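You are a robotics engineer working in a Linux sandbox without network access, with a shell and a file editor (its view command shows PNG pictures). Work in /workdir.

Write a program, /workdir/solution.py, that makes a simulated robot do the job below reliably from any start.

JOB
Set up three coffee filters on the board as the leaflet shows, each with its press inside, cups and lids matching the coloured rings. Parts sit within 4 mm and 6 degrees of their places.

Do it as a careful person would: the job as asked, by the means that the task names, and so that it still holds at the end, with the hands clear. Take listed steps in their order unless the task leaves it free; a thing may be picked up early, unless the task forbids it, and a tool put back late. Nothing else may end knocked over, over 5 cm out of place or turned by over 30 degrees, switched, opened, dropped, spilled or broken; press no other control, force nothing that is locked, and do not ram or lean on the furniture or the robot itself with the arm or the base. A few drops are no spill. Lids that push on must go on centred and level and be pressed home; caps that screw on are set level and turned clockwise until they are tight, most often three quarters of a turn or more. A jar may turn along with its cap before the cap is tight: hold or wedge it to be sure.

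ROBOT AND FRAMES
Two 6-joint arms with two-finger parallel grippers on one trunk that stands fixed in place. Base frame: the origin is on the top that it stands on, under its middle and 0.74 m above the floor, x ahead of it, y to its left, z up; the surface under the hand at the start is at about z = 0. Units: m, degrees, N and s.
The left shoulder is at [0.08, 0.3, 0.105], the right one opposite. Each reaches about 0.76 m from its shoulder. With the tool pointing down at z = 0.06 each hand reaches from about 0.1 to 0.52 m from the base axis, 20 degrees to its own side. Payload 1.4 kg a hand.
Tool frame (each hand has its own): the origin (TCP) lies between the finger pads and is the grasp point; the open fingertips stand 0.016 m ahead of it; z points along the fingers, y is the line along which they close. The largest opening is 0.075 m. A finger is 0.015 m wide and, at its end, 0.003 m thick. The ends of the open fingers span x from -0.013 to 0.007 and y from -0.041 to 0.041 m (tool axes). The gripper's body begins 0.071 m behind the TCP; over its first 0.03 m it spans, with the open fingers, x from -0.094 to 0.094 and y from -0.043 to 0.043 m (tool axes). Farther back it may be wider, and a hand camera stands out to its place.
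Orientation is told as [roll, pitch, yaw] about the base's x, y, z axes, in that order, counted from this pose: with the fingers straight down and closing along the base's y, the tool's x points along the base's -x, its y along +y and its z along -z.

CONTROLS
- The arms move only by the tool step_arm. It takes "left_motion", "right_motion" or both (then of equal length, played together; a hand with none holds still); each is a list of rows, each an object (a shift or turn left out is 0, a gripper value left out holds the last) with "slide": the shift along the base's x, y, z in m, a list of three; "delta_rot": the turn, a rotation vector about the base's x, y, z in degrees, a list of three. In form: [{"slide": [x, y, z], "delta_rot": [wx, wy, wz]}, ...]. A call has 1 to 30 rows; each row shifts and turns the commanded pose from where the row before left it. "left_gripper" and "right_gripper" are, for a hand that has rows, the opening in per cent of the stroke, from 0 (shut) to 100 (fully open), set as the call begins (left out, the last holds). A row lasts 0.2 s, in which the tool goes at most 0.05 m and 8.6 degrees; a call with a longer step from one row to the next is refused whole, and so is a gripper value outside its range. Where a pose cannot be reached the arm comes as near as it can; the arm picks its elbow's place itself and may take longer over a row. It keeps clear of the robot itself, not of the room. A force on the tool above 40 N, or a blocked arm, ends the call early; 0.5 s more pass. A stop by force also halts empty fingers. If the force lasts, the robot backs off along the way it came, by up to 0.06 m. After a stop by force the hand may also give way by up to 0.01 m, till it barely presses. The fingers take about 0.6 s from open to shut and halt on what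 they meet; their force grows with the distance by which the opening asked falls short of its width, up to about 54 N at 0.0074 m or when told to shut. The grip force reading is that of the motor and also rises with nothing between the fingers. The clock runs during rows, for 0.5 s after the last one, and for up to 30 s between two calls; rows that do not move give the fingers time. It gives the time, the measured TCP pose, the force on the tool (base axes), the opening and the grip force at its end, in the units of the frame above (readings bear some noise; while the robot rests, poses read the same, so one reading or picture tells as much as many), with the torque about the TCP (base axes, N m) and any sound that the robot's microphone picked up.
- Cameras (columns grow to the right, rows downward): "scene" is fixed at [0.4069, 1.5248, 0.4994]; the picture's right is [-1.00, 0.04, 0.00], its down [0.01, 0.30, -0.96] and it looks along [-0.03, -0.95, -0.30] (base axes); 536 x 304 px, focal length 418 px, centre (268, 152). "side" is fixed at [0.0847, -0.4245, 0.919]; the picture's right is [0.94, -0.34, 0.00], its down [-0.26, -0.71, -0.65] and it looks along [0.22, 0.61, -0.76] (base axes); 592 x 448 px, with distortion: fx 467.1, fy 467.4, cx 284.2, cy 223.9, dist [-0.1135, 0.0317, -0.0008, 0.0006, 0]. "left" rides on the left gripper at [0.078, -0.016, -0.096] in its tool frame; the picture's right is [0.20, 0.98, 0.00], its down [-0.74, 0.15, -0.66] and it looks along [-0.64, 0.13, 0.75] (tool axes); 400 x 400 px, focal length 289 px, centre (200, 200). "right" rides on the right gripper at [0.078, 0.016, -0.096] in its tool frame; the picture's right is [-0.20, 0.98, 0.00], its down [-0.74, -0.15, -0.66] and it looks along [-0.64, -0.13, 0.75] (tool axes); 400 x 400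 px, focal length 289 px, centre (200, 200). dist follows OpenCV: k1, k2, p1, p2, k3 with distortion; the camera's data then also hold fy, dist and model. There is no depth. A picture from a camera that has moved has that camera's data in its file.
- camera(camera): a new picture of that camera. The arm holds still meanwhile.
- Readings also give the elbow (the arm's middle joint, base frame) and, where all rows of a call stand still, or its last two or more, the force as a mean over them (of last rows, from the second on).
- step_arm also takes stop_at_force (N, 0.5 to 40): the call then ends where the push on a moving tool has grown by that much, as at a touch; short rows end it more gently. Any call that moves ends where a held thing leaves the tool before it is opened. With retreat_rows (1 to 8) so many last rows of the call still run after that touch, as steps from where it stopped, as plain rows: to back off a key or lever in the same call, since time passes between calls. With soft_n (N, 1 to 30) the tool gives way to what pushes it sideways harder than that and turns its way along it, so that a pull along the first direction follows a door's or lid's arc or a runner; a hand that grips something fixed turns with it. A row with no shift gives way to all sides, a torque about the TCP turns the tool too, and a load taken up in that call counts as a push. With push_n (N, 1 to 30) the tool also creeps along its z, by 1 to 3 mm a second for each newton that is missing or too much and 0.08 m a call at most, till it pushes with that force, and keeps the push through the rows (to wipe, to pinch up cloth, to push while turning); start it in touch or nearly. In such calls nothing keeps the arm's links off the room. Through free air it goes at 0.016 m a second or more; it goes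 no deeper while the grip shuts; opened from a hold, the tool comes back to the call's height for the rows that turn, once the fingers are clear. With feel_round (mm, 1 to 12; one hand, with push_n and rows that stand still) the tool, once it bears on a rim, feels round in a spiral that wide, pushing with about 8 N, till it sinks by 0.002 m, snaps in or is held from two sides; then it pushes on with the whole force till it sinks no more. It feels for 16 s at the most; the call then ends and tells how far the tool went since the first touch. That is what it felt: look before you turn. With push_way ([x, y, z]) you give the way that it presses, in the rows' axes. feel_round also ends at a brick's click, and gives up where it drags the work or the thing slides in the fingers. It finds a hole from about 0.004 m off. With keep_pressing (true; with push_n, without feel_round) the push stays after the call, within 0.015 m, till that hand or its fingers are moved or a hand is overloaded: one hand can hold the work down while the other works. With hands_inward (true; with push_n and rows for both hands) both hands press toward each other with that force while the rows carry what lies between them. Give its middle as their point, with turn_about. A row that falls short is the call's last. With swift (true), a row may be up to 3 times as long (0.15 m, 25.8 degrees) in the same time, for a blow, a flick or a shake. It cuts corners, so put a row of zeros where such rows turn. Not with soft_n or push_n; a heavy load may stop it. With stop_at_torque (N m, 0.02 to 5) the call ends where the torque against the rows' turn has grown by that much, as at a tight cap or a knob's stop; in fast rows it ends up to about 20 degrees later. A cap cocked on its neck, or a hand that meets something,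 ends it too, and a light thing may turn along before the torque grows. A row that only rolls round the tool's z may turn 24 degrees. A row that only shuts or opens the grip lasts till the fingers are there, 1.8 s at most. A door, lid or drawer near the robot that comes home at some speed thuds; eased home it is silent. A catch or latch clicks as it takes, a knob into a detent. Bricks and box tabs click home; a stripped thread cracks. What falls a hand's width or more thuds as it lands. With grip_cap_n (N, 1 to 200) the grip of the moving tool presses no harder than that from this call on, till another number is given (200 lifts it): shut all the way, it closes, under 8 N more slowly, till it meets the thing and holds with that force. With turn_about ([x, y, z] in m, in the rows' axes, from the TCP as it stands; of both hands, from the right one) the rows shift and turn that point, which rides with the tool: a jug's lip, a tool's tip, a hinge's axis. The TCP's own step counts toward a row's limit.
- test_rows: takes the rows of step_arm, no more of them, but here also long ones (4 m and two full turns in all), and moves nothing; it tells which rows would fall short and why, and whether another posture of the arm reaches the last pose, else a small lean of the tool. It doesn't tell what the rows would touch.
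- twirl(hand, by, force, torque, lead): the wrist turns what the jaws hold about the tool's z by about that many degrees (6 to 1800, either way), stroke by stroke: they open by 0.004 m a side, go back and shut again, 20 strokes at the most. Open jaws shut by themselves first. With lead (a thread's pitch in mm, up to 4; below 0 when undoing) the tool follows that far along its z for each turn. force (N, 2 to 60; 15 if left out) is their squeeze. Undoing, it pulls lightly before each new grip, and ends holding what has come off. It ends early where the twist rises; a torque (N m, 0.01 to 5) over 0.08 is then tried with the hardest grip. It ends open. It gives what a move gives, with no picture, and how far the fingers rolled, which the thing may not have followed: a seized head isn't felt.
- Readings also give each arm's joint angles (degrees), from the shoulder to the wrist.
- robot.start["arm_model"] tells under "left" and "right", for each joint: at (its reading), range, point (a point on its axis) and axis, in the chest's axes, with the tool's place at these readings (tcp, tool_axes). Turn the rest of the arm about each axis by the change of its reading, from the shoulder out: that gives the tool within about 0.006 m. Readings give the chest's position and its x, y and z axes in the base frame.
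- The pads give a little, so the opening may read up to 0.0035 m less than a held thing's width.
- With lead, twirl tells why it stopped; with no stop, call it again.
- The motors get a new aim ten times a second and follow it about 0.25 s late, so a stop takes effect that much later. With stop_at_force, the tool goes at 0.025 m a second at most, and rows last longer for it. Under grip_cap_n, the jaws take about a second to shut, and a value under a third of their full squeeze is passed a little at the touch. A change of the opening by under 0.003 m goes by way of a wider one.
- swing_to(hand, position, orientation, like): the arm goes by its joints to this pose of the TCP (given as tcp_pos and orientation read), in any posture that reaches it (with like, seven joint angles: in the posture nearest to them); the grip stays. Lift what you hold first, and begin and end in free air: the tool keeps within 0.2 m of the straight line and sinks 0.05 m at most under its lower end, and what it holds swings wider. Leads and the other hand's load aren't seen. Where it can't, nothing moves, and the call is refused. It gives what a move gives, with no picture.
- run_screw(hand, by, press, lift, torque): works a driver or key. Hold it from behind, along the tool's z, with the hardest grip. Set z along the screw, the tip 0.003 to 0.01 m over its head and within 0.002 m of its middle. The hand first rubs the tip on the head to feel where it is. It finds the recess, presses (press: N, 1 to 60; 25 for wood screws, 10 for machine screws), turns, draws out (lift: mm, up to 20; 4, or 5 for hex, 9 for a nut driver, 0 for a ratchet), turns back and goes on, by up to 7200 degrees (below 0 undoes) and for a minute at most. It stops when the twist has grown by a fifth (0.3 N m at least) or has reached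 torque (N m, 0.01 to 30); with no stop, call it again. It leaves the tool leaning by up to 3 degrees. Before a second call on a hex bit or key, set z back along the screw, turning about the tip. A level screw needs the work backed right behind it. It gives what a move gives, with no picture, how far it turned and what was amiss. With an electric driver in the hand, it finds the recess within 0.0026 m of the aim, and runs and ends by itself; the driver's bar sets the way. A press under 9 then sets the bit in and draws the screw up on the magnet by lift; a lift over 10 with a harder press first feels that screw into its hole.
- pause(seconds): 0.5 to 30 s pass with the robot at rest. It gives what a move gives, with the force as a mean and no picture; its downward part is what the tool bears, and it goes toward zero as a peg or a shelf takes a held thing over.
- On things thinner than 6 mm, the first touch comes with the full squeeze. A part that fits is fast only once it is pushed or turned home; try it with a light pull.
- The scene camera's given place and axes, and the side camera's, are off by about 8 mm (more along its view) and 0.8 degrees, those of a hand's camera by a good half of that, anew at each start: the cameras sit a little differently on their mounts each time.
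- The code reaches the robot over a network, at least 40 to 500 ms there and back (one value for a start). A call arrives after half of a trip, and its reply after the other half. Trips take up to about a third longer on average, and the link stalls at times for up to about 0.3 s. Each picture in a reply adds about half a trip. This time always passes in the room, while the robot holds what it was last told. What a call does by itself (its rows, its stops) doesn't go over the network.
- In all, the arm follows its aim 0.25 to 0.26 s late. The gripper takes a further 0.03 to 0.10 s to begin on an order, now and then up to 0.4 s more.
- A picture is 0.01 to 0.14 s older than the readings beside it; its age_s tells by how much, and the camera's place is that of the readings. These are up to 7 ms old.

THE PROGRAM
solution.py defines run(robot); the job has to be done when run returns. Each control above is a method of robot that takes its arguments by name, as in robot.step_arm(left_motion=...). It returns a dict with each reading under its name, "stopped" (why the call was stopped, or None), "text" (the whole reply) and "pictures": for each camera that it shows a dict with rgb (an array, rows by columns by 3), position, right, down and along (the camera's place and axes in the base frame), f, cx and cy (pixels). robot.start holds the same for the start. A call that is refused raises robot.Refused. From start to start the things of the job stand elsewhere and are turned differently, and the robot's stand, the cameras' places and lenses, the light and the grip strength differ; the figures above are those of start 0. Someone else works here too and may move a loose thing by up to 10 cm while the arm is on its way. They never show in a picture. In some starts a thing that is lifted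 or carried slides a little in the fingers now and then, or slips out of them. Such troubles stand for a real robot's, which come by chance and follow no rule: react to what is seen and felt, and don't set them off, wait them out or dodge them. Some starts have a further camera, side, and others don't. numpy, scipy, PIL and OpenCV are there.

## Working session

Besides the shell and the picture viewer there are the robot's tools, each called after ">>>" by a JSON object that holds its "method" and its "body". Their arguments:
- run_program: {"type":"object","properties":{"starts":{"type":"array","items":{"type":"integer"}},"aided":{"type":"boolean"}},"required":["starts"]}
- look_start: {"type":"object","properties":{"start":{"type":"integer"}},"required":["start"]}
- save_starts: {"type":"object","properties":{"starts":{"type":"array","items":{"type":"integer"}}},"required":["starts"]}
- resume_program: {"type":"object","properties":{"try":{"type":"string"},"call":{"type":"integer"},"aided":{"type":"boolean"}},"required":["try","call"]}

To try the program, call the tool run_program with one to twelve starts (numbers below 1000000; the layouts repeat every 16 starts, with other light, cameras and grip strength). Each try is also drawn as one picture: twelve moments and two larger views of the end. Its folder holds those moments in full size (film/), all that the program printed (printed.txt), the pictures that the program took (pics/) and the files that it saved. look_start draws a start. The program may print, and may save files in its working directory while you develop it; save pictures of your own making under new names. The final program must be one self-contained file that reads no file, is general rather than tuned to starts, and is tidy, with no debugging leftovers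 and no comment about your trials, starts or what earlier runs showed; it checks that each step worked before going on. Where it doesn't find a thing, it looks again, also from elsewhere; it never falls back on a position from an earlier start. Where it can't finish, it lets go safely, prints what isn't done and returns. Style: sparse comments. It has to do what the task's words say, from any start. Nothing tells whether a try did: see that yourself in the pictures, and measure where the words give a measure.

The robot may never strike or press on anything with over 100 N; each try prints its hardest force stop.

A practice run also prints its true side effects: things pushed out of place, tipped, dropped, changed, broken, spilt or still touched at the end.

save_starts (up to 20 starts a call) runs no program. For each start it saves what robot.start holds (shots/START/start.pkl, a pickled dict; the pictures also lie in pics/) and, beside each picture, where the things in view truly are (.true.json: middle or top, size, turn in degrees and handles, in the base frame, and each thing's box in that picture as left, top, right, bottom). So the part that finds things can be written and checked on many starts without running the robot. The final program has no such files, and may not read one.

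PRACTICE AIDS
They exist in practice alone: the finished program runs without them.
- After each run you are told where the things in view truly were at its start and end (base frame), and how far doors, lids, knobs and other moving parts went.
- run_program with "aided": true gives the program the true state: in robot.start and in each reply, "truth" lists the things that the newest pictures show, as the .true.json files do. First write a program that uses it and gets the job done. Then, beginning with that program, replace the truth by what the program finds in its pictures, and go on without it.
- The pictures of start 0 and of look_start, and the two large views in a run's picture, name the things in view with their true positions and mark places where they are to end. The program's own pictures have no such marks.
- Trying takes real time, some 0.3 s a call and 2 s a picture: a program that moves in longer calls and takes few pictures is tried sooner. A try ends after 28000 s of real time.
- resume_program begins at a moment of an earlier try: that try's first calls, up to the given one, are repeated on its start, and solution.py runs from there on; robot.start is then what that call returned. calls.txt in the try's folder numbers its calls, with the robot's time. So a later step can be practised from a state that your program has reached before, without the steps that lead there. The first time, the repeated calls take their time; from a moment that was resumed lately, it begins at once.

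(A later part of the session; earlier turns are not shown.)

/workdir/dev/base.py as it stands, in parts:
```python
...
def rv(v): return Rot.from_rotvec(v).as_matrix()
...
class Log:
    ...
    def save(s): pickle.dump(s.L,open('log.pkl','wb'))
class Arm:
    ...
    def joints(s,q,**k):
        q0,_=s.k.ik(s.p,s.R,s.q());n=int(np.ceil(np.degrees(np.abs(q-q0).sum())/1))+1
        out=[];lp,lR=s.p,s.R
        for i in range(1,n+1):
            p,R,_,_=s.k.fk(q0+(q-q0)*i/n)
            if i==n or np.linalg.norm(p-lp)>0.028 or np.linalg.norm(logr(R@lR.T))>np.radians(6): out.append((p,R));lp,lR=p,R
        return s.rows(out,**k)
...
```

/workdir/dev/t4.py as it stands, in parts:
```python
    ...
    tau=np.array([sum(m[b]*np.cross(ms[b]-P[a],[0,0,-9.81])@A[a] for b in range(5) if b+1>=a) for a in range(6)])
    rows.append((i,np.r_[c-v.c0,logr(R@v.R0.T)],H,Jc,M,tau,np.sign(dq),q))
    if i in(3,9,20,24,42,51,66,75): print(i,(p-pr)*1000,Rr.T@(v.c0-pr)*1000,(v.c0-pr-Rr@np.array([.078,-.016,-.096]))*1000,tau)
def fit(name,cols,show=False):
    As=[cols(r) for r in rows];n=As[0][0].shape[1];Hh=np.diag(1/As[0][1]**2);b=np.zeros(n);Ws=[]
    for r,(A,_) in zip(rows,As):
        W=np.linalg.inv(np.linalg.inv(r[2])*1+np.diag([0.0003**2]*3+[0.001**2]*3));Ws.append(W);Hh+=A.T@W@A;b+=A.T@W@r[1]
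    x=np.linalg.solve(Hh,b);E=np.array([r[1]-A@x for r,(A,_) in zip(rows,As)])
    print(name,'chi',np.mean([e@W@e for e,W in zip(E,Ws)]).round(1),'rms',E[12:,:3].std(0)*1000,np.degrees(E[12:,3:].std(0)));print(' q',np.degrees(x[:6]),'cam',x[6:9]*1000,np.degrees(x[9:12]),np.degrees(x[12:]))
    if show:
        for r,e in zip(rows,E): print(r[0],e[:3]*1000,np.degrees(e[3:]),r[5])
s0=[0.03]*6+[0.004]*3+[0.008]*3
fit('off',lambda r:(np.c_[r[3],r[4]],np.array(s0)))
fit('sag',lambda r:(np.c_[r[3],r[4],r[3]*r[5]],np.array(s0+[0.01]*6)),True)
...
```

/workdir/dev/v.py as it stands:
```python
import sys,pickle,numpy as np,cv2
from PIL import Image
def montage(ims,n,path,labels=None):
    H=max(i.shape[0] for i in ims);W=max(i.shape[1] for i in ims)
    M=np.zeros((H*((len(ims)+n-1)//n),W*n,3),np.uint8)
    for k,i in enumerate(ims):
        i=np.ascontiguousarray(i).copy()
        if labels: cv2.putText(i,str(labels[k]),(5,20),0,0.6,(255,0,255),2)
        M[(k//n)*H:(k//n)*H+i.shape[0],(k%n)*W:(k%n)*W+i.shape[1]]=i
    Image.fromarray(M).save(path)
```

```bash
cd /workdir; python3 - <<'E'
s=open('dev/t4.py').read()
s=s[:s.index("fit('off'")].replace("np.sign(dq),q))","np.sign(dq),q,v.c0,P,A))").replace("    if i in(3,9","    if 0 and i in(3,9")
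s+='''
def base(r):
    B=np.zeros((6,6));B[:3,:3]=np.eye(3);B[3:,3:]=np.eye(3);B[:3,3:]=np.cross(np.eye(3),r[8]-k.pt[0]).T;return B
def links(r):
    P=r[9];B=np.zeros((6,3));
    for j,(a,b) in enumerate(((1,2),(2,3),(3,4))): B[:3,j]=(P[b]-P[a])/np.linalg.norm(P[b]-P[a])
    return B
sb=[0.003]*3+[0.01]*3
fit('base',lambda r:(np.c_[r[3],r[4],base(r)],np.array(s0+sb)),True)
fit('base+sag',lambda r:(np.c_[r[3],r[4],base(r),r[3]*r[5]],np.array(s0+sb+[0.01]*6)))
fit('base+links',lambda r:(np.c_[r[3],r[4],base(r),links(r)],np.array(s0+sb+[0.003]*3)))
fit('base+sag+dir',lambda r:(np.c_[r[3],r[4],base(r),r[3]*r[5],r[3]*r[6]],np.array(s0+sb+[0.01]*12)))
fit('base+sag+gain',lambda r:(np.c_[r[3],r[4],base(r),r[3]*r[5],r[3]*(r[7]-k.at)],np.array(s0+sb+[0.01]*12)))
'''
open('dev/t4.py','w').write(s)
E
python3 dev/t4.py | cut -c1-190
```

```text
base chi 7.4 rms [0.44 0.45 0.55] [0.13 0.1  0.15]
 q [-0.49  0.26 -0.04 -0.4  -1.48  1.71] cam [-0.91  0.4  -1.35] [ 0.01 -0.29 -0.39] [-0.06  0.07 -0.22  0.15 -0.57  0.05]
3 [0.51 0.46 0.14] [-0.08  0.01 -0.11] [ 0.    4.08  4.72  0.85  0.46 -0.04]
5 [-0.65  2.31 -0.24] [-0.22 -0.05  0.19] [ 0.    6.77  4.79  0.83  0.47 -0.04]
7 [ 0.22  2.87 -0.19] [-0.29  0.1   0.22] [ 0.    6.9   4.78  0.82  0.47 -0.04]
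9 [ 1.55 -1.83  0.34] [0.19 0.21 0.18] [ 0.    4.05  4.71  0.86  0.46 -0.04]
11 [ 1.5  -0.72  0.54] [0.08 0.21 0.23] [ 0.    4.    4.7   0.85  0.46 -0.04]
13 [ 0.04 -3.8   0.87] [0.36 0.05 0.19] [ 0.    1.39  4.77  0.82  0.47 -0.04]
15 [-1.4  -0.05  0.37] [-0.09 -0.13 -0.02] [ 0.    1.35  4.78  0.83  0.47 -0.04]
17 [-0.31  1.46  0.11] [-0.22 -0.11 -0.12] [ 0.    1.32  4.79  0.83  0.47 -0.04]
20 [ 1.46  5.64 -2.37] [-0.64  0.06 -0.1 ] [ 0.    4.41  5.13  0.56 -0.56  0.  ]
22 [-1.4   1.95 -0.73] [-0.29 -0.22 -0.  ] [ 0.    4.43  5.14  0.58 -0.56  0.  ]
24 [-0.35  0.55  0.01] [-0.12  0.08  0.04] [ 0.    4.42  5.14  0.57 -0.56  0.  ]
26 [-1.2   1.32 -0.56] [-0.22 -0.13  0.08] [ 0.    1.77  5.18  0.54 -0.56 -0.  ]
35 [-0.32  0.72 -0.37] [-0.02 -0.04  0.06] [ 0.    6.61  5.16  0.36 -0.02 -0.  ]
37 [-0.12  0.22 -0.44] [ 0.03 -0.04  0.04] [ 0.    6.62  5.16  0.36 -0.02 -0.  ]
42 [-0.23  0.63 -1.03] [-0.23 -0.25  0.16] [ 0.    7.05  5.01  0.01 -0.    0.  ]
44 [-0.01 -0.31 -0.12] [ 0.21 -0.01  0.11] [ 0.    6.23  5.04 -0.01 -0.    0.  ]
46 [-1.2  -0.69  0.39] [ 0.24 -0.17  0.27] [ 0.    4.45  5.66  0.62  0.   -0.  ]
48 [-1.29 -0.79  1.2 ] [ 0.4  -0.1   0.27] [ 0.    4.42  5.68  0.64 -0.   -0.  ]
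51 [ 0.26 -0.1  -0.22] [-0.05 -0.18  0.06] [ 0.    3.64  5.08  0.03 -0.    0.  ]
53 [-0.39 -0.14 -0.09] [ 0.02  0.01 -0.09] [ 0.    2.89  4.88 -0.   -0.    0.  ]
55 [0.5  0.08 0.39] [ 0.06  0.08 -0.02] [ 0.    1.1   5.68  0.62 -0.    0.  ]
57 [0.13 0.23 0.85] [ 0.08  0.08 -0.12] [ 0.    1.08  5.69  0.62 -0.    0.  ]
60 [-0.28 -0.05 -0.84] [ 0.02 -0.2  -0.22] [ 0.    5.4   5.06  0.    0.   -0.  ]
62 [ 0.01  0.27 -0.72] [-0.04 -0.04 -0.24] [ 0.    4.71  5.02 -0.    0.   -0.  ]
64 [ 0.27 -0.12  0.16] [ 0.03  0.06 -0.13] [ 0.    2.95  5.66  0.62 -0.    0.  ]
66 [ 0.12 -0.12  0.28] [ 0.06  0.09 -0.11] [ 0.    2.91  5.68  0.62 -0.    0.  ]
69 [-0.09  0.57 -0.12] [-0.03 -0.08  0.09] [ 0.    6.43  4.98  0.3  -0.    0.  ]
71 [-0.14 -0.7  -0.04] [ 0.03 -0.   -0.15] [ 0.    5.46  5.31  0.28 -0.    0.  ]
73 [-0.19 -0.36 -0.58] [ 0.15 -0.02 -0.1 ] [ 0.    3.95  5.71  0.86  0.04 -0.01]
75 [-0.26 -0.61 -0.01] [ 0.16 -0.01 -0.06] [ 0.    3.85  5.92  0.86  0.05 -0.01]
base+sag chi 6.7 rms [0.45 0.47 0.51] [0.11 0.1  0.15]
 q [-0.5   0.04  0.26 -0.66 -1.48  1.71] cam [-1.    0.1  -0.61] [ 0.1  -0.28 -0.36] [-0.06  0.08 -0.14  0.15 -0.61  0.06  0.    0.02 -0.01  0.25  0.27 -0.53]
base+links chi 7.3 rms [0.41 0.45 0.55] [0.13 0.1  0.15]
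 q [-0.49  0.29  0.   -0.48 -1.48  1.71] cam [-0.94  0.38 -1.22] [ 0.01 -0.29 -0.38] [-0.06  0.07 -0.19  0.15 -0.58  0.05 -0.03  0.   -0.03]
base+sag+dir chi 4.8 rms [0.43 0.38 0.49] [0.1  0.09 0.12]
 q [-0.48  0.13  0.27 -0.71 -1.49  1.74] cam [-0.97  0.03 -0.48] [ 0.13 -0.28 -0.34] [-0.08  0.09 -0.13  0.14 -0.66  0.05  0.    0.02 -0.02  0.26  0.43 -0.75 -0.09 -0.03 -0.03 -0.02 -0.01  0
base+sag+gain chi 5.5 rms [0.43 0.45 0.44] [0.1  0.08 0.1 ]
 q [-0.45  0.2   0.13 -0.57 -1.48  1.71] cam [-1.05 -0.29 -0.09] [ 0.1  -0.28 -0.35] [-0.11  0.09 -0.14  0.12 -0.69  0.05  0.    0.02 -0.03  0.22  0.48 -0.76 -0.16 -0.09 -0.04 -0.19  0.05  0
```

```bash
cd /workdir; python3 - <<'E'
import sys;sys.path.insert(0,'dev')
from v import *
L=pickle.load(open('runs/004_start0/log.pkl','rb'))
def enh(im): return (np.clip((im/255.)**0.6*1.15,0,1)*255).astype(np.uint8)
def big(im,f): return cv2.resize(enh(im),None,fx=f,fy=f,interpolation=cv2.INTER_CUBIC)
g=lambda i:list(L[i][2]['pictures'].values())[0]['rgb']
d=pickle.load(open('shots/1/start.pkl','rb'));d7=pickle.load(open('shots/7/start.pkl','rb'));d5=pickle.load(open('shots/5/start.pkl','rb'))
ims=[big(g(20)[130:],2),big(g(37)[130:],2),np.hstack([big(g(31)[110:380,170:370][::-1,::-1],2),big(d7['pictures']['scene']['rgb'][10:215,380:530],2.634)[:540]]),np.hstack([big(d['pictures']['scene']['rgb'][90:290,386:536],2.7),big(d5['pictures']['side']['rgb'][290:425,130:230],4)])[:,:800]]
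montage(ims,2,'view/a.png')
E
```

```text
(no output)
```

View /workdir/view/a.png

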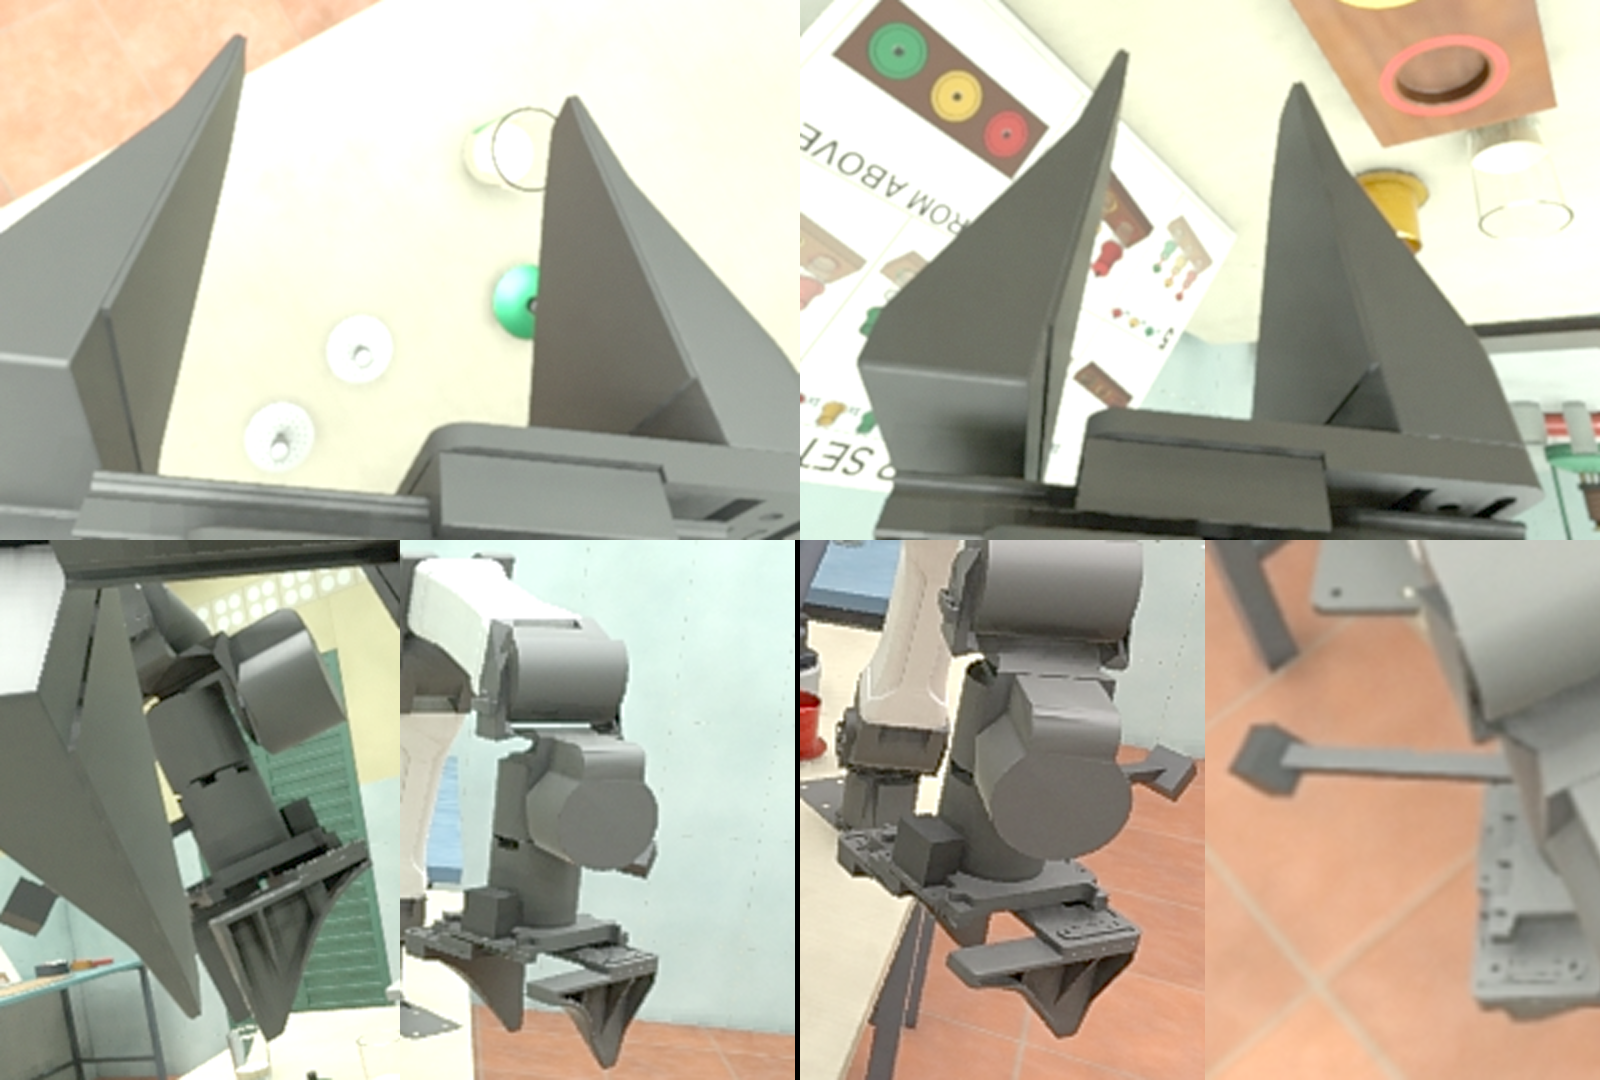

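```bash
cd /workdir; cat > dev/t5.py <<'E'
import sys;sys.path.insert(0,'dev')
from fit0 import *
np.set_printoptions(precision=1,suppress=True,linewidth=200)
L=pickle.load(open('runs/004_start0/log.pkl','rb'))
cp=np.array([.078,-.016,-.096]);al=np.array([-.6432,.1330,.7541]);rt=np.array([.2025,.9793,0]);al/=np.linalg.norm(al);rt-=al*(rt@al);rt/=np.linalg.norm(rt);CR=np.array([rt,np.cross(al,rt),al]).T
CR=CR@rv(np.radians([0.05,-0.29,-0.37]))
def edges(i,phi):
    im=cv2.GaussianBlur(L[i][2]['pictures']['left']['rgb'].astype(np.float32),(0,0),0.5)
    m=np.arange(-0.9,1.1,0.0005);D=np.c_[np.full_like(m,-np.sin(phi)),m,np.full_like(m,np.cos(phi))]@CR;uv=(D[:,:2]/D[:,2:]*289.3+199.5).astype(np.float32)
    g=cv2.remap(im,uv[None,:,0],uv[None,:,1],cv2.INTER_CUBIC)[0];v=g.max(1);ok=(uv>0).all(1)&(uv<399).all(1)
    d=(v<125)&(v-g.min(1)<25);out=[]
    for j in np.nonzero((d[1:]!=d[:-1])&ok[1:]&ok[:-1])[0]:
        if 25<j<len(m)-25:
            gr=np.abs(np.diff(g.mean(1)[j-16:j+17]));gr=np.maximum(gr-0.4*gr.max(),0);out.append((m[j-16]+0.00025+0.0005*(gr*np.arange(32)).sum()/gr.sum(),int(d[j+1])))
    return out
W={i:L[i-1][2].get('left_gripper_width',L[i-2][2].get('left_gripper_width')) for i in(3,20,22,37,35)};print(W)
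for ph in np.r_[33:42:1,42:74:2.5]:
    print(ph,[[ (round(float(a),3),b) for a,b in edges(i,np.radians(ph))] for i in(20,37,35)])
E
python3 dev/t5.py | cut -c1-260
```

```text
{3: 0.0752, 20: 0.0752, 22: 0.0752, 37: 0.0379, 35: 0.0}
33.0 [[], [(-0.426, 1), (-0.426, 0), (-0.365, 1), (-0.365, 0)], [(-0.428, 1), (-0.428, 0), (-0.363, 1), (-0.36, 0)]]
34.0 [[(-0.185, 1), (-0.153, 0), (0.41, 1), (0.451, 0)], [(-0.437, 1), (-0.437, 0), (-0.389, 1), (-0.372, 0), (-0.339, 1), (-0.337, 0), (-0.041, 1), (-0.015, 0), (0.272, 1), (0.307, 0)], [(-0.439, 1), (-0.439, 0), (-0.404, 1), (-0.379, 0), (-0.379, 1), (-0.379
35.0 [[(-0.196, 1), (-0.151, 0), (0.406, 1), (0.469, 0)], [(-0.448, 1), (-0.448, 0), (-0.415, 1), (-0.413, 0), (-0.351, 1), (-0.351, 0), (-0.31, 1), (-0.31, 0), (-0.047, 1), (-0.015, 0), (0.268, 1), (0.321, 0)], [(-0.451, 1), (-0.451, 0), (-0.419, 1), (-0.416,
36.0 [[(-0.206, 1), (-0.15, 0), (0.4, 1), (0.486, 0)], [(-0.46, 1), (-0.459, 0), (-0.425, 1), (-0.425, 0), (-0.341, 1), (-0.341, 0), (-0.283, 1), (-0.282, 0), (-0.054, 1), (-0.015, 0), (0.265, 1), (0.335, 0)], [(-0.462, 1), (-0.462, 0), (-0.427, 1), (-0.426, 0
37.0 [[(-0.216, 1), (-0.148, 0), (0.397, 1), (0.503, 0)], [(-0.471, 1), (-0.471, 0), (-0.428, 1), (-0.427, 0), (-0.389, 1), (-0.377, 0), (-0.339, 1), (-0.339, 0), (-0.255, 1), (-0.254, 0), (-0.06, 1), (-0.015, 0), (0.263, 1), (0.348, 0)], [(-0.473, 1), (-0.473
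38.0 [[(-0.226, 1), (-0.148, 0), (0.398, 1), (0.519, 0)], [(-0.481, 1), (-0.481, 0), (-0.423, 1), (-0.422, 0), (-0.344, 1), (-0.344, 0), (-0.227, 1), (-0.226, 0), (-0.067, 1), (-0.016, 0), (0.264, 1), (0.361, 0)], [(-0.482, 1), (-0.48, 0), (-0.422, 1), (-0.421
39.0 [[(-0.236, 1), (-0.149, 0), (0.399, 1), (0.537, 0)], [(-0.456, 1), (-0.452, 0), (-0.41, 1), (-0.407, 0), (-0.361, 1), (-0.359, 0), (-0.199, 1), (-0.197, 0), (-0.074, 1), (-0.016, 0), (0.264, 1), (0.374, 0)], [(-0.448, 1), (-0.447, 0), (-0.414, 1), (-0.402
40.0 [[(-0.246, 1), (-0.149, 0), (0.4, 1), (0.553, 0)], [(-0.42, 1), (-0.418, 0), (-0.171, 1), (-0.17, 0), (-0.08, 1), (-0.015, 0), (0.266, 1), (0.387, 0)], [(-0.415, 1), (-0.413, 0), (-0.167, 1), (-0.166, 0), (0.099, 1), (0.208, 0), (0.474, 1), (0.485, 0)]]
41.0 [[(-0.259, 1), (-0.15, 0), (0.401, 1), (0.572, 0)], [(-0.385, 1), (-0.384, 0), (-0.142, 1), (-0.142, 0), (-0.089, 1), (-0.014, 0), (0.266, 1), (0.402, 0)], [(-0.381, 1), (-0.379, 0), (-0.14, 1), (-0.138, 0), (0.095, 1), (0.219, 0)]]
42.0 [[(-0.275, 1), (-0.15, 0), (0.401, 1), (0.595, 0)], [(-0.351, 1), (-0.35, 0), (-0.13, 1), (-0.13, 0), (-0.101, 1), (-0.015, 0), (0.266, 1), (0.422, 0)], [(-0.347, 1), (-0.343, 0), (-0.132, 1), (-0.132, 0), (-0.078, 1), (-0.057, 0), (0.086, 1), (0.234, 0)]
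44.5 [[(-0.315, 1), (-0.151, 0), (0.403, 1), (0.65, 0)], [(-0.266, 1), (-0.266, 0), (-0.151, 1), (-0.151, 0), (-0.135, 1), (-0.014, 0), (0.268, 1), (0.468, 0)], [(-0.26, 1), (-0.258, 0), (-0.153, 1), (-0.153, 0), (-0.018, 1), (-0.014, 0), (0.063, 1), (0.273, 0
47.0 [[(-0.355, 1), (-0.153, 0), (0.405, 1), (0.705, 0)], [(-0.504, 1), (-0.49, 0), (-0.475, 1), (-0.472, 0), (-0.454, 1), (-0.454, 0), (-0.436, 1), (-0.436, 0), (-0.164, 1), (-0.017, 0), (0.026, 1), (0.027, 0), (0.27, 1), (0.512, 0)], [(-0.504, 1), (-0.494, 0
49.5 [[(-0.394, 1), (-0.155, 0), (0.407, 1), (0.758, 0)], [(-0.378, 1), (-0.377, 0), (-0.345, 1), (-0.344, 0), (-0.197, 1), (-0.013, 0), (0.07, 1), (0.071, 0), (0.272, 1), (0.562, 0)], [(-0.382, 1), (-0.379, 0), (-0.362, 1), (-0.361, 0), (0.016, 1), (0.349, 0)
52.0 [[(-0.433, 1), (-0.157, 0), (0.408, 1), (0.81, 0)], [(-0.239, 1), (-0.021, 0), (0.273, 1), (0.606, 0)], [(-0.255, 1), (-0.255, 0), (-0.237, 1), (-0.237, 0), (-0.01, 1), (0.386, 0)]]
54.5 [[(-0.472, 1), (-0.158, 0), (0.395, 1), (0.86, 0)], [(-0.26, 1), (-0.022, 0), (0.274, 1), (0.65, 0), (0.713, 1), (0.928, 0), (0.928, 1)], [(-0.032, 1), (0.423, 0), (0.689, 1)]]
57.0 [[(-0.159, 0), (0.408, 1), (0.904, 0)], [(-0.29, 1), (-0.025, 0), (0.273, 1), (0.76, 0)], [(-0.054, 1), (0.749, 0)]]
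59.5 [[(-0.16, 0), (0.407, 1)], [(-0.321, 1), (-0.027, 0), (0.261, 1), (0.714, 0)], [(-0.078, 1), (0.479, 0)]]
62.0 [[(-0.161, 0), (0.405, 1)], [(-0.348, 1), (-0.348, 0), (-0.333, 1), (-0.029, 0), (0.273, 1), (0.731, 0), (0.745, 1), (0.794, 0), (0.839, 1), (0.859, 0), (0.899, 1)], [(-0.348, 1), (-0.348, 0), (-0.085, 1), (0.489, 0), (0.731, 1), (0.795, 0), (0.839, 1), (
64.5 [[(-0.321, 1), (-0.161, 0), (0.403, 1)], [(-0.338, 1), (-0.03, 0), (-0.008, 1), (-0.005, 0), (0.06, 1), (0.063, 0), (0.272, 1), (0.749, 0), (0.785, 1), (0.802, 0), (0.845, 1), (0.864, 0), (0.896, 1), (0.897, 0)], [(-0.085, 1), (0.551, 0), (0.569, 1), (0.5
67.0 [[(-0.161, 0), (0.241, 1)], [(-0.31, 1), (-0.032, 0), (0.014, 1), (0.764, 0), (0.793, 1), (0.793, 0)], [(-0.235, 1), (0.528, 0), (0.543, 1), (0.567, 0), (0.59, 1), (0.6, 0)]]
69.5 [[(-0.16, 0), (0.214, 1)], [(-0.309, 1), (-0.309, 0), (-0.279, 1), (-0.032, 0), (0.01, 1), (0.779, 0), (0.852, 1), (0.885, 0)], [(-0.309, 1), (-0.309, 0), (-0.253, 1), (-0.249, 0), (-0.243, 1), (0.523, 0), (0.611, 1), (0.614, 0), (0.852, 1), (0.883, 0)]]
72.0 [[(-0.156, 0), (0.189, 1)], [(-0.365, 0), (-0.32, 1), (-0.32, 0), (-0.289, 1), (-0.285, 0), (-0.246, 1), (-0.035, 0), (0.009, 1), (0.713, 0), (0.863, 1)], [(-0.366, 0), (-0.321, 1), (-0.321, 0), (-0.288, 1), (-0.287, 0), (-0.26, 1), (-0.26, 0), (-0.246, 1
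```

```bash
cd /workdir; cat > dev/e3.py <<'E'
def run(robot):
    rb=Log(robot);T=robot.start['truth']
    gold=[t for t in T if t['name']=='filter press'];h='left' if gold[0]['centre'][1]>0 else 'right';o='right' if h=='left' else 'left'
    a=Arm(rb,h);b=Arm(rb,o)
    def chk():
        ex=[l for l in rb.last['text'].split('\n') if 'reach' in l or 'stop' in l]
        if ex: print(len(rb.L),ex)
    def up(arm):
        q=arm.q();arm.joints(np.r_[q[0],np.radians([-5,85,84,90]),q[5]]);chk()
    up(b);b.joints(np.radians([-20,-5,68,84,50,114]),grip=0);chk();rb.camera(camera=o)
    b.joints(np.radians([5,-5,68,84,50,114]));chk();rb.camera(camera=o)
    b.joints(np.radians([-20,-20,95,84,90,0]),grip=100);chk()
    up(a)
    print(rb.test_rows(**{h+'_motion':[dict(slide=[0,0,-0.02])]}))
    for q,g in (([-70,-15,80,84,50,114],0),([-45,5,60,84,50,114],0),([-20,-5,68,84,50,114],0),([5,-15,80,84,50,114],0),([30,-5,68,84,50,114],0),([52,-25,90,84,50,114],0),([20,-25,100,84,70,70],100),([-10,-20,90,84,90,0],100)):
        a.joints(np.radians(q),grip=g);chk();rb.camera(camera=h)
    rb.save()
E
cat dev/base.py dev/e3.py > solution.py
```

```text
(no output)
```

>>> {"method": "run_program", "body": {"starts": [1,5,8,11], "aided": true}}

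```text
start 1: the program ran to its end; ended at 35 s after 24 calls; force stops 0; side effects: none; picture: runs/005_start1/film.png
truly, at the start (base frame, m): milk glass middle [0.394, 0.479, 0.038], turned -167.0 degrees; red filter cup middle [0.054, 0.132, 0.029], turned -148.0 degrees; filter press middle [0.319, 0.268, 0.014], turned -140.0 degrees; red filter lid middle [0.206, 0.144, 0.014], turned -161.0 degrees; milk glass middle [0.278, -0.069, 0.038], turned -146.0 degrees; gold filter cup middle [0.637, 0.399, 0.029], turned -157.0 degrees; filter press middle [0.268, 0.205, 0.014], turned -150.0 degrees; gold filter lid middle [0.18, 0.004, 0.014], turned -135.0 degrees; milk glass middle [0.58, 0.281, 0.038], turned -164.0 degrees; green filter cup middle [0.177, -0.133, 0.029], turned -146.0 degrees; filter press middle [0.376, 0.324, 0.014], turned -132.0 degrees; green filter lid middle [0.499, 0.394, 0.014], turned -138.0 degrees; condensed milk tin middle [0.364, -0.491, 0.043], turned -117.0 degrees; roast coffee tin middle [0.293, -0.562, 0.043], turned -113.0 degrees; leaflet middle [0.658, -0.048, 0.133], turned -123.0 degrees; coffee board middle [0.385, 0.138, 0.016], turned -135.0 degrees
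truly, at the end (base frame, m): milk glass middle [0.394, 0.479, 0.038], turned -167.0 degrees; red filter cup middle [0.054, 0.132, 0.029], turned -148.0 degrees; filter press middle [0.319, 0.268, 0.014], turned -140.0 degrees; red filter lid middle [0.206, 0.144, 0.014], turned -161.0 degrees; milk glass middle [0.278, -0.069, 0.038], turned -146.0 degrees; gold filter cup middle [0.637, 0.399, 0.029], turned -157.0 degrees; filter press middle [0.268, 0.205, 0.014], turned -150.0 degrees; gold filter lid middle [0.18, 0.004, 0.014], turned -135.0 degrees; milk glass middle [0.58, 0.281, 0.038], turned -164.0 degrees; green filter cup middle [0.177, -0.133, 0.029], turned -146.0 degrees; filter press middle [0.376, 0.324, 0.014], turned -132.0 degrees; green filter lid middle [0.499, 0.394, 0.014], turned -138.0 degrees; condensed milk tin middle [0.364, -0.491, 0.043], turned -117.0 degrees; roast coffee tin middle [0.293, -0.562, 0.043], turned -113.0 degrees; coffee board middle [0.385, 0.138, 0.016], turned -135.0 degrees
{'stopped': None, 'text': 'every row is in reach', 'every row is in reach': '', 'truth': [{'name': 'milk glass', 'centre': [0.394, 0.479, 0.038], 'size': [0.059, 0.059, 0.075], 'yaw': -167.0, 'tilt': 0, 'foot_top_z': [0.0, 0.075]}, {'name': 'red filter cup', 'centre': [0.054, 0.132, 0.029], 'size': [0.078, 0.078, 0.058], 'yaw': -148.0, 'tilt': 0, 'foot_top_z': [0.0, 0.058]}, {'name': 'filter press', 'centre': [0.319, 0.268, 0.014], 'size': [0.049, 0.049, 0.028], 'yaw': -140.0, 'tilt': 0, 'foot_top_z': [0.0, 0.028]}, {'name': 'red filter lid', 'centre': [0.206, 0.144, 0.014], 'size': [0.06, 0.06, 0.028], 'yaw': -161.0, 'tilt': 0, 'foot_top_z': [0.0, 0.028]}, {'name': 'milk glass', 'centre': [0.278, -0.069, 0.038], 'size': [0.059, 0.059, 0.075],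 'yaw': -146.0, 'tilt': 0, 'foot_top_z': [0.0, 0.075]}, {'name': 'gold filter cup', 'centre': [0.637, 0.399, 0.029], 'size': [0.078, 0.078, 0.058], 'yaw': -157.0, 'tilt': 0, 'foot_top_z': [0.0, 0.058]}, {'name': 'filter press', 'centre': [0.268, 0.205, 0.014], 'size': [0.049, 0.049, 0.028], 'yaw': -150.0, 'tilt': 0, 'foot_top_z': [0.0, 0.028]}, {'name': 'gold filter lid', 'centre': [0.18, 0.004, 0.014], 'size': [0.06, 0.06, 0.028], 'yaw': -135.0, 'tilt': 0, 'foot_top_z': [0.0, 0.028]}, {'name': 'milk glass', 'centre': [0.58, 0.281, 0.038], 'size': [0.059, 0.059, 0.075], 'yaw': -164.0, 'tilt': 0, 'foot_top_z': [0.0, 0.075]}, {'name': 'green filter cup', 'centre': [0.177, -0.133, 0.029], 'size': [0.078, 0.078, 0.058], 'yaw': -146.0, 'tilt': 0, 'foot_top_z': [0.0, 0.058]}, {'name': 'filter press', 'centre': [0.376, 0.324, 0.014], 'size': [0.049, 0.049, 0.028], 'yaw': -132.0, 'tilt': 0, 'foot_top_z': [0.0, 0.028]}, {'name': 'green filter lid', 'centre': [0.499, 0.394, 0.014], 'size': [0.06, 0.06, 0.028], 'yaw': -138.0, 'tilt': 0, 'foot_top_z': [0.0, 0.028]}, {'name': 'condensed milk tin', 'centre': [0.364, -0.491, 0.043], 'size': [0.074, 0.074, 0.085], 'yaw': -117.0, 'tilt': 0, 'foot_top_z': [0.0, 0.085]}, {'name': 'roast coffee tin', 'centre': [0.293, -0.562, 0.043], 'size': [0.074, 0.074, 0.085], 'yaw': -113.0, 'tilt': 0, 'foot_top_z': [0.0, 0.085]}], 'pictures': {}}

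start 5: the program ran to its end; ended at 35 s after 24 calls; force stops 0; side effects: none; picture: runs/005_start5/film.png
truly, at the start (base frame, m): milk glass middle [0.088, -0.127, 0.038], turned -41.0 degrees; red filter cup middle [0.555, -0.509, 0.029], turned -13.0 degrees; filter press middle [0.286, -0.265, 0.014], turned -38.0 degrees; red filter lid middle [0.36, -0.375, 0.014], turned -27.0 degrees; milk glass middle [0.603, -0.322, 0.038], turned -66.0 degrees; gold filter cup middle [0.135, 0.044, 0.029], turned -37.0 degrees; filter press middle [0.386, -0.287, 0.014], turned -41.0 degrees; gold filter lid middle [0.474, -0.416, 0.014], turned -50.0 degrees; milk glass middle [0.292, -0.004, 0.038], turned -29.0 degrees; green filter cup middle [0.699, -0.427, 0.029], turned -34.0 degrees; filter press middle [0.224, -0.219, 0.014], turned -24.0 degrees; green filter lid middle [0.198, -0.048, 0.014], turned -48.0 degrees; leaflet middle [0.571, 0.152, 0.133], turned -58.0 degrees; coffee board middle [0.428, -0.18, 0.016], turned -45.0 degrees
truly, at the end (base frame, m): milk glass middle [0.088, -0.127, 0.038], turned -41.0 degrees; red filter cup middle [0.555, -0.509, 0.029], turned -13.0 degrees; filter press middle [0.286, -0.265, 0.014], turned -38.0 degrees; red filter lid middle [0.36, -0.375, 0.014], turned -27.0 degrees; milk glass middle [0.603, -0.322, 0.038], turned -66.0 degrees; gold filter cup middle [0.135, 0.044, 0.029], turned -37.0 degrees; filter press middle [0.386, -0.287, 0.014], turned -41.0 degrees; gold filter lid middle [0.474, -0.416, 0.014], turned -50.0 degrees; milk glass middle [0.292, -0.004, 0.038], turned -29.0 degrees; green filter cup middle [0.699, -0.427, 0.029], turned -34.0 degrees; filter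 press middle [0.224, -0.219, 0.014], turned -24.0 degrees; green filter lid middle [0.198, -0.048, 0.014], turned -48.0 degrees; coffee board middle [0.428, -0.18, 0.016], turned -45.0 degrees; leaflet middle [0.571, 0.152, 0.133], turned -58.0 degrees
{'stopped': None, 'text': 'every row is in reach', 'every row is in reach': '', 'truth': [{'name': 'milk glass', 'centre': [0.088, -0.127, 0.038], 'size': [0.059, 0.059, 0.075], 'yaw': -41.0, 'tilt': 0, 'foot_top_z': [0.0, 0.075]}, {'name': 'red filter cup', 'centre': [0.555, -0.509, 0.029], 'size': [0.078, 0.078, 0.058], 'yaw': -13.0, 'tilt': 0, 'foot_top_z': [0.0, 0.058]}, {'name': 'filter press', 'centre': [0.286, -0.265, 0.014], 'size': [0.049, 0.049, 0.028], 'yaw': -38.0, 'tilt': 0, 'foot_top_z': [0.0, 0.028]}, {'name': 'red filter lid', 'centre': [0.36, -0.375, 0.014], 'size': [0.06, 0.06, 0.028], 'yaw': -27.0, 'tilt': 0, 'foot_top_z': [0.0, 0.028]}, {'name': 'milk glass', 'centre': [0.603, -0.322, 0.038], 'size': [0.059, 0.059, 0.075], 'yaw': -66.0, 'tilt': 0, 'foot_top_z': [0.0, 0.075]}, {'name': 'gold filter cup', 'centre': [0.135, 0.044, 0.029], 'size': [0.078, 0.078, 0.058], 'yaw': -37.0, 'tilt': 0, 'foot_top_z': [0.0, 0.058]}, {'name': 'filter press', 'centre': [0.386, -0.287, 0.014], 'size': [0.049, 0.049, 0.028], 'yaw': -41.0, 'tilt': 0, 'foot_top_z': [0.0, 0.028]}, {'name': 'gold filter lid', 'centre': [0.474, -0.416, 0.014], 'size': [0.06, 0.06, 0.028], 'yaw': -50.0, 'tilt': 0, 'foot_top_z': [0.0, 0.028]}, {'name': 'milk glass', 'centre': [0.292, -0.004, 0.038], 'size': [0.059, 0.059, 0.075], 'yaw': -29.0, 'tilt': 0, 'foot_top_z': [0.0, 0.075]}, {'name': 'green filter cup', 'centre': [0.699, -0.427, 0.029], 'size': [0.078, 0.078, 0.058], 'yaw': -34.0, 'tilt': 0, 'foot_top_z': [0.0, 0.058]}, {'name': 'filter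 press', 'centre': [0.224, -0.219, 0.014], 'size': [0.049, 0.049, 0.028], 'yaw': -24.0, 'tilt': 0, 'foot_top_z': [0.0, 0.028]}, {'name': 'green filter lid', 'centre': [0.198, -0.048, 0.014], 'size': [0.06, 0.06, 0.028], 'yaw': -48.0, 'tilt': 0, 'foot_top_z': [0.0, 0.028]}, {'name': 'leaflet', 'centre': [0.571, 0.152, 0.133], 'size': [0.42, 0.193, 0.265], 'yaw': -58.0, 'tilt': 0, 'foot_top_z': [0.0, 0.265]}], 'pictures': {}}

start 8: the program ran to its end; ended at 37 s after 24 calls; force stops 0; side effects: none; picture: runs/005_start8/film.png
truly, at the start (base frame, m): milk glass middle [0.474, 0.548, 0.038], turned -143.0 degrees; red filter cup middle [0.03, 0.148, 0.029], turned -117.0 degrees; filter press middle [0.349, 0.325, 0.014], turned -129.0 degrees; red filter lid middle [0.192, 0.23, 0.014], turned -132.0 degrees; milk glass middle [0.246, 0.043, 0.038], turned -142.0 degrees; gold filter cup middle [0.704, 0.417, 0.029], turned -121.0 degrees; filter press middle [0.262, 0.303, 0.014], turned -159.0 degrees; gold filter lid middle [0.183, 0.095, 0.014], turned -131.0 degrees; milk glass middle [0.524, 0.382, 0.038], turned -140.0 degrees; green filter cup middle [0.177, -0.052, 0.029], turned -116.0 degrees; filter press middle [0.383, 0.399, 0.014], turned -138.0 degrees; green filter lid middle [0.463, 0.447, 0.014], turned -137.0 degrees; coffee board middle [0.385, 0.209, 0.016], turned -135.0 degrees; condensed milk tin middle [0.364, -0.421, 0.043], turned -117.0 degrees; roast coffee tin middle [0.293, -0.491, 0.043], turned -113.0 degrees; leaflet middle [0.584, 0.044, 0.133], turned -128.0 degrees
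truly, at the end (base frame, m): milk glass middle [0.474, 0.548, 0.038], turned -143.0 degrees; red filter cup middle [0.03, 0.148, 0.029], turned -117.0 degrees; filter press middle [0.349, 0.325, 0.014], turned -129.0 degrees; red filter lid middle [0.192, 0.23, 0.014], turned -132.0 degrees; milk glass middle [0.246, 0.043, 0.038], turned -142.0 degrees; gold filter cup middle [0.704, 0.417, 0.029], turned -121.0 degrees; filter press middle [0.262, 0.303, 0.014], turned -159.0 degrees; gold filter lid middle [0.183, 0.095, 0.014], turned -131.0 degrees; milk glass middle [0.524, 0.382, 0.038], turned -140.0 degrees; green filter cup middle [0.177, -0.052, 0.029], turned -116.0 degrees; filter press middle [0.383, 0.399, 0.014], turned -138.0 degrees; green filter lid middle [0.463, 0.447, 0.014], turned -137.0 degrees; condensed milk tin middle [0.364, -0.421, 0.043], turned -117.0 degrees; roast coffee tin middle [0.293, -0.491, 0.043], turned -113.0 degrees; coffee board middle [0.385, 0.209, 0.016], turned -135.0 degrees
{'stopped': None, 'text': 'every row is in reach', 'every row is in reach': '', 'truth': [{'name': 'milk glass', 'centre': [0.474, 0.548, 0.038], 'size': [0.059, 0.059, 0.075], 'yaw': -143.0, 'tilt': 0, 'foot_top_z': [0.0, 0.075]}, {'name': 'red filter cup', 'centre': [0.03, 0.148, 0.029], 'size': [0.078, 0.078, 0.058], 'yaw': -117.0, 'tilt': 0, 'foot_top_z': [0.0, 0.058]}, {'name': 'filter press', 'centre': [0.349, 0.325, 0.014], 'size': [0.049, 0.049, 0.028], 'yaw': -129.0, 'tilt': 0, 'foot_top_z': [0.0, 0.028]}, {'name': 'red filter lid', 'centre': [0.192, 0.23, 0.014], 'size': [0.06, 0.06, 0.028], 'yaw': -132.0, 'tilt': 0, 'foot_top_z': [0.0, 0.028]}, {'name': 'milk glass', 'centre': [0.246, 0.043, 0.038], 'size': [0.059, 0.059, 0.075], 'yaw':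 -142.0, 'tilt': 0, 'foot_top_z': [0.0, 0.075]}, {'name': 'gold filter cup', 'centre': [0.704, 0.417, 0.029], 'size': [0.078, 0.078, 0.058], 'yaw': -121.0, 'tilt': 0, 'foot_top_z': [0.0, 0.058]}, {'name': 'filter press', 'centre': [0.262, 0.303, 0.014], 'size': [0.049, 0.049, 0.028], 'yaw': -159.0, 'tilt': 0, 'foot_top_z': [0.0, 0.028]}, {'name': 'gold filter lid', 'centre': [0.183, 0.095, 0.014], 'size': [0.06, 0.06, 0.028], 'yaw': -131.0, 'tilt': 0, 'foot_top_z': [0.0, 0.028]}, {'name': 'milk glass', 'centre': [0.524, 0.382, 0.038], 'size': [0.059, 0.059, 0.075], 'yaw': -140.0, 'tilt': 0, 'foot_top_z': [0.0, 0.075]}, {'name': 'green filter cup', 'centre': [0.177, -0.052, 0.029], 'size': [0.078, 0.078, 0.058], 'yaw': -116.0, 'tilt': 0, 'foot_top_z': [0.0, 0.058]}, {'name': 'filter press', 'centre': [0.383, 0.399, 0.014], 'size': [0.049, 0.049, 0.028], 'yaw': -138.0, 'tilt': 0, 'foot_top_z': [0.0, 0.028]}, {'name': 'green filter lid', 'centre': [0.463, 0.447, 0.014], 'size': [0.06, 0.06, 0.028], 'yaw': -137.0, 'tilt': 0, 'foot_top_z': [0.0, 0.028]}, {'name': 'condensed milk tin', 'centre': [0.364, -0.421, 0.043], 'size': [0.074, 0.074, 0.085], 'yaw': -117.0, 'tilt': 0, 'foot_top_z': [0.0, 0.085]}, {'name': 'roast coffee tin', 'centre': [0.293, -0.491, 0.043], 'size': [0.074, 0.074, 0.085], 'yaw': -113.0, 'tilt': 0, 'foot_top_z': [0.0, 0.085]}, {'name': 'coffee board', 'centre': [0.385, 0.209, 0.016], 'size': [0.33, 0.112, 0.031], 'yaw': -135.0, 'tilt': 0, 'foot_top_z': [0.0, 0.031]}, {'name': 'leaflet', 'centre': [0.584, 0.044, 0.133], 'size': [0.42, 0.193, 0.265], 'yaw': -128.0, 'tilt': 0, 'foot_top_z': [0.0, 0.265]}], 'pictures': {}}

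start 11: the program ran to its end; ended at 35 s after 24 calls; force stops 0; side effects: none; picture: runs/005_start11/film.png
truly, at the start (base frame, m): milk glass middle [0.016, -0.106, 0.038], turned -50.0 degrees; red filter cup middle [0.517, -0.5, 0.029], turned -62.0 degrees; filter press middle [0.237, -0.239, 0.014], turned -47.0 degrees; red filter lid middle [0.318, -0.374, 0.014], turned -68.0 degrees; milk glass middle [0.545, -0.303, 0.038], turned -32.0 degrees; gold filter cup middle [0.124, 0.057, 0.029], turned -36.0 degrees; filter press middle [0.277, -0.296, 0.014], turned -42.0 degrees; gold filter lid middle [0.378, -0.445, 0.014], turned -31.0 degrees; milk glass middle [0.222, 0.021, 0.038], turned -46.0 degrees; green filter cup middle [0.635, -0.436, 0.029], turned -76.0 degrees; filter press middle [0.171, -0.206, 0.014], turned -43.0 degrees; green filter lid middle [0.11, -0.135, 0.014], turned -69.0 degrees; leaflet middle [0.527, 0.027, 0.133], turned -25.0 degrees
truly, at the end (base frame, m): milk glass middle [0.016, -0.106, 0.038], turned -50.0 degrees; red filter cup middle [0.517, -0.5, 0.029], turned -62.0 degrees; filter press middle [0.237, -0.239, 0.014], turned -47.0 degrees; red filter lid middle [0.318, -0.374, 0.014], turned -68.0 degrees; milk glass middle [0.545, -0.303, 0.038], turned -32.0 degrees; gold filter cup middle [0.124, 0.057, 0.029], turned -36.0 degrees; filter press middle [0.277, -0.296, 0.014], turned -42.0 degrees; gold filter lid middle [0.378, -0.445, 0.014], turned -31.0 degrees; milk glass middle [0.222, 0.021, 0.038], turned -46.0 degrees; green filter cup middle [0.635, -0.436, 0.029], turned -76.0 degrees; filter press middle [0.171, -0.206, 0.014], turned -43.0 degrees; green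 filter lid middle [0.11, -0.135, 0.014], turned -69.0 degrees; coffee board middle [0.357, -0.18, 0.016], turned -45.0 degrees
{'stopped': None, 'text': 'every row is in reach', 'every row is in reach': '', 'truth': [{'name': 'milk glass', 'centre': [0.016, -0.106, 0.038], 'size': [0.059, 0.059, 0.075], 'yaw': -50.0, 'tilt': 0, 'foot_top_z': [0.0, 0.075]}, {'name': 'red filter cup', 'centre': [0.517, -0.5, 0.029], 'size': [0.078, 0.078, 0.058], 'yaw': -62.0, 'tilt': 0, 'foot_top_z': [0.0, 0.058]}, {'name': 'filter press', 'centre': [0.237, -0.239, 0.014], 'size': [0.049, 0.049, 0.028], 'yaw': -47.0, 'tilt': 0, 'foot_top_z': [0.0, 0.028]}, {'name': 'red filter lid', 'centre': [0.318, -0.374, 0.014], 'size': [0.06, 0.06, 0.028], 'yaw': -68.0, 'tilt': 0, 'foot_top_z': [0.0, 0.028]}, {'name': 'milk glass', 'centre': [0.545, -0.303, 0.038], 'size': [0.059, 0.059, 0.075], 'yaw': -32.0, 'tilt': 0, 'foot_top_z': [0.0, 0.075]}, {'name': 'gold filter cup', 'centre': [0.124, 0.057, 0.029], 'size': [0.078, 0.078, 0.058], 'yaw': -36.0, 'tilt': 0, 'foot_top_z': [0.0, 0.058]}, {'name': 'filter press', 'centre': [0.277, -0.296, 0.014], 'size': [0.049, 0.049, 0.028], 'yaw': -42.0, 'tilt': 0, 'foot_top_z': [0.0, 0.028]}, {'name': 'gold filter lid', 'centre': [0.378, -0.445, 0.014], 'size': [0.06, 0.06, 0.028], 'yaw': -31.0, 'tilt': 0, 'foot_top_z': [0.0, 0.028]}, {'name': 'milk glass', 'centre': [0.222, 0.021, 0.038], 'size': [0.059, 0.059, 0.075], 'yaw': -46.0, 'tilt': 0, 'foot_top_z': [0.0, 0.075]}, {'name': 'green filter cup', 'centre': [0.635, -0.436, 0.029], 'size': [0.078, 0.078, 0.058], 'yaw': -76.0, 'tilt': 0, 'foot_top_z': [0.0, 0.058]}, {'name': 'filter press', 'centre': [0.171, -0.206, 0.014], 'size': [0.049, 0.049, 0.028], 'yaw': -43.0, 'tilt': 0, 'foot_top_z': [0.0, 0.028]},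 {'name': 'green filter lid', 'centre': [0.11, -0.135, 0.014], 'size': [0.06, 0.06, 0.028], 'yaw': -69.0, 'tilt': 0, 'foot_top_z': [0.0, 0.028]}], 'pictures': {}}
```

```bash
cd /workdir; ls runs
```

```text
002_start5
003_start0
004_start0
005_start1
005_start11
005_start5
005_start8
```

>>> {"method": "save_starts", "body": {"starts": [16,17,18,19,20,21,22,23,24,25,26,27,28,29,30,31]}}

```text
shots/16: start.pkl, pics/000_scene.true.json, pics/000_right.true.json, pics/000_left.true.json, pics/000_side.true.json
shots/17: start.pkl, pics/000_scene.true.json, pics/000_right.true.json, pics/000_left.true.json, pics/000_side.true.json
shots/18: start.pkl, pics/000_scene.true.json, pics/000_right.true.json, pics/000_left.true.json, pics/000_side.true.json
shots/19: start.pkl, pics/000_scene.true.json, pics/000_right.true.json, pics/000_left.true.json, pics/000_side.true.json
shots/20: start.pkl, pics/000_scene.true.json, pics/000_right.true.json, pics/000_left.true.json, pics/000_side.true.json
shots/21: start.pkl, pics/000_scene.true.json, pics/000_right.true.json, pics/000_left.true.json, pics/000_side.true.json
shots/22: start.pkl, pics/000_scene.true.json, pics/000_right.true.json, pics/000_left.true.json, pics/000_side.true.json
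shots/23: start.pkl, pics/000_scene.true.json, pics/000_right.true.json, pics/000_left.true.json, pics/000_side.true.json
shots/24: start.pkl, pics/000_scene.true.json, pics/000_right.true.json, pics/000_left.true.json, pics/000_side.true.json
shots/25: start.pkl, pics/000_scene.true.json, pics/000_right.true.json, pics/000_left.true.json, pics/000_side.true.json
shots/26: start.pkl, pics/000_scene.true.json, pics/000_right.true.json, pics/000_left.true.json, pics/000_side.true.json
shots/27: start.pkl, pics/000_scene.true.json, pics/000_right.true.json, pics/000_left.true.json, pics/000_side.true.json
shots/28: start.pkl, pics/000_scene.true.json, pics/000_right.true.json, pics/000_left.true.json, pics/000_side.true.json
shots/29: start.pkl, pics/000_scene.true.json, pics/000_right.true.json, pics/000_left.true.json, pics/000_side.true.json
shots/30: start.pkl, pics/000_scene.true.json, pics/000_right.true.json, pics/000_left.true.json, pics/000_side.true.json
shots/31: start.pkl, pics/000_scene.true.json, pics/000_right.true.json, pics/000_left.true.json, pics/000_side.true.json
```

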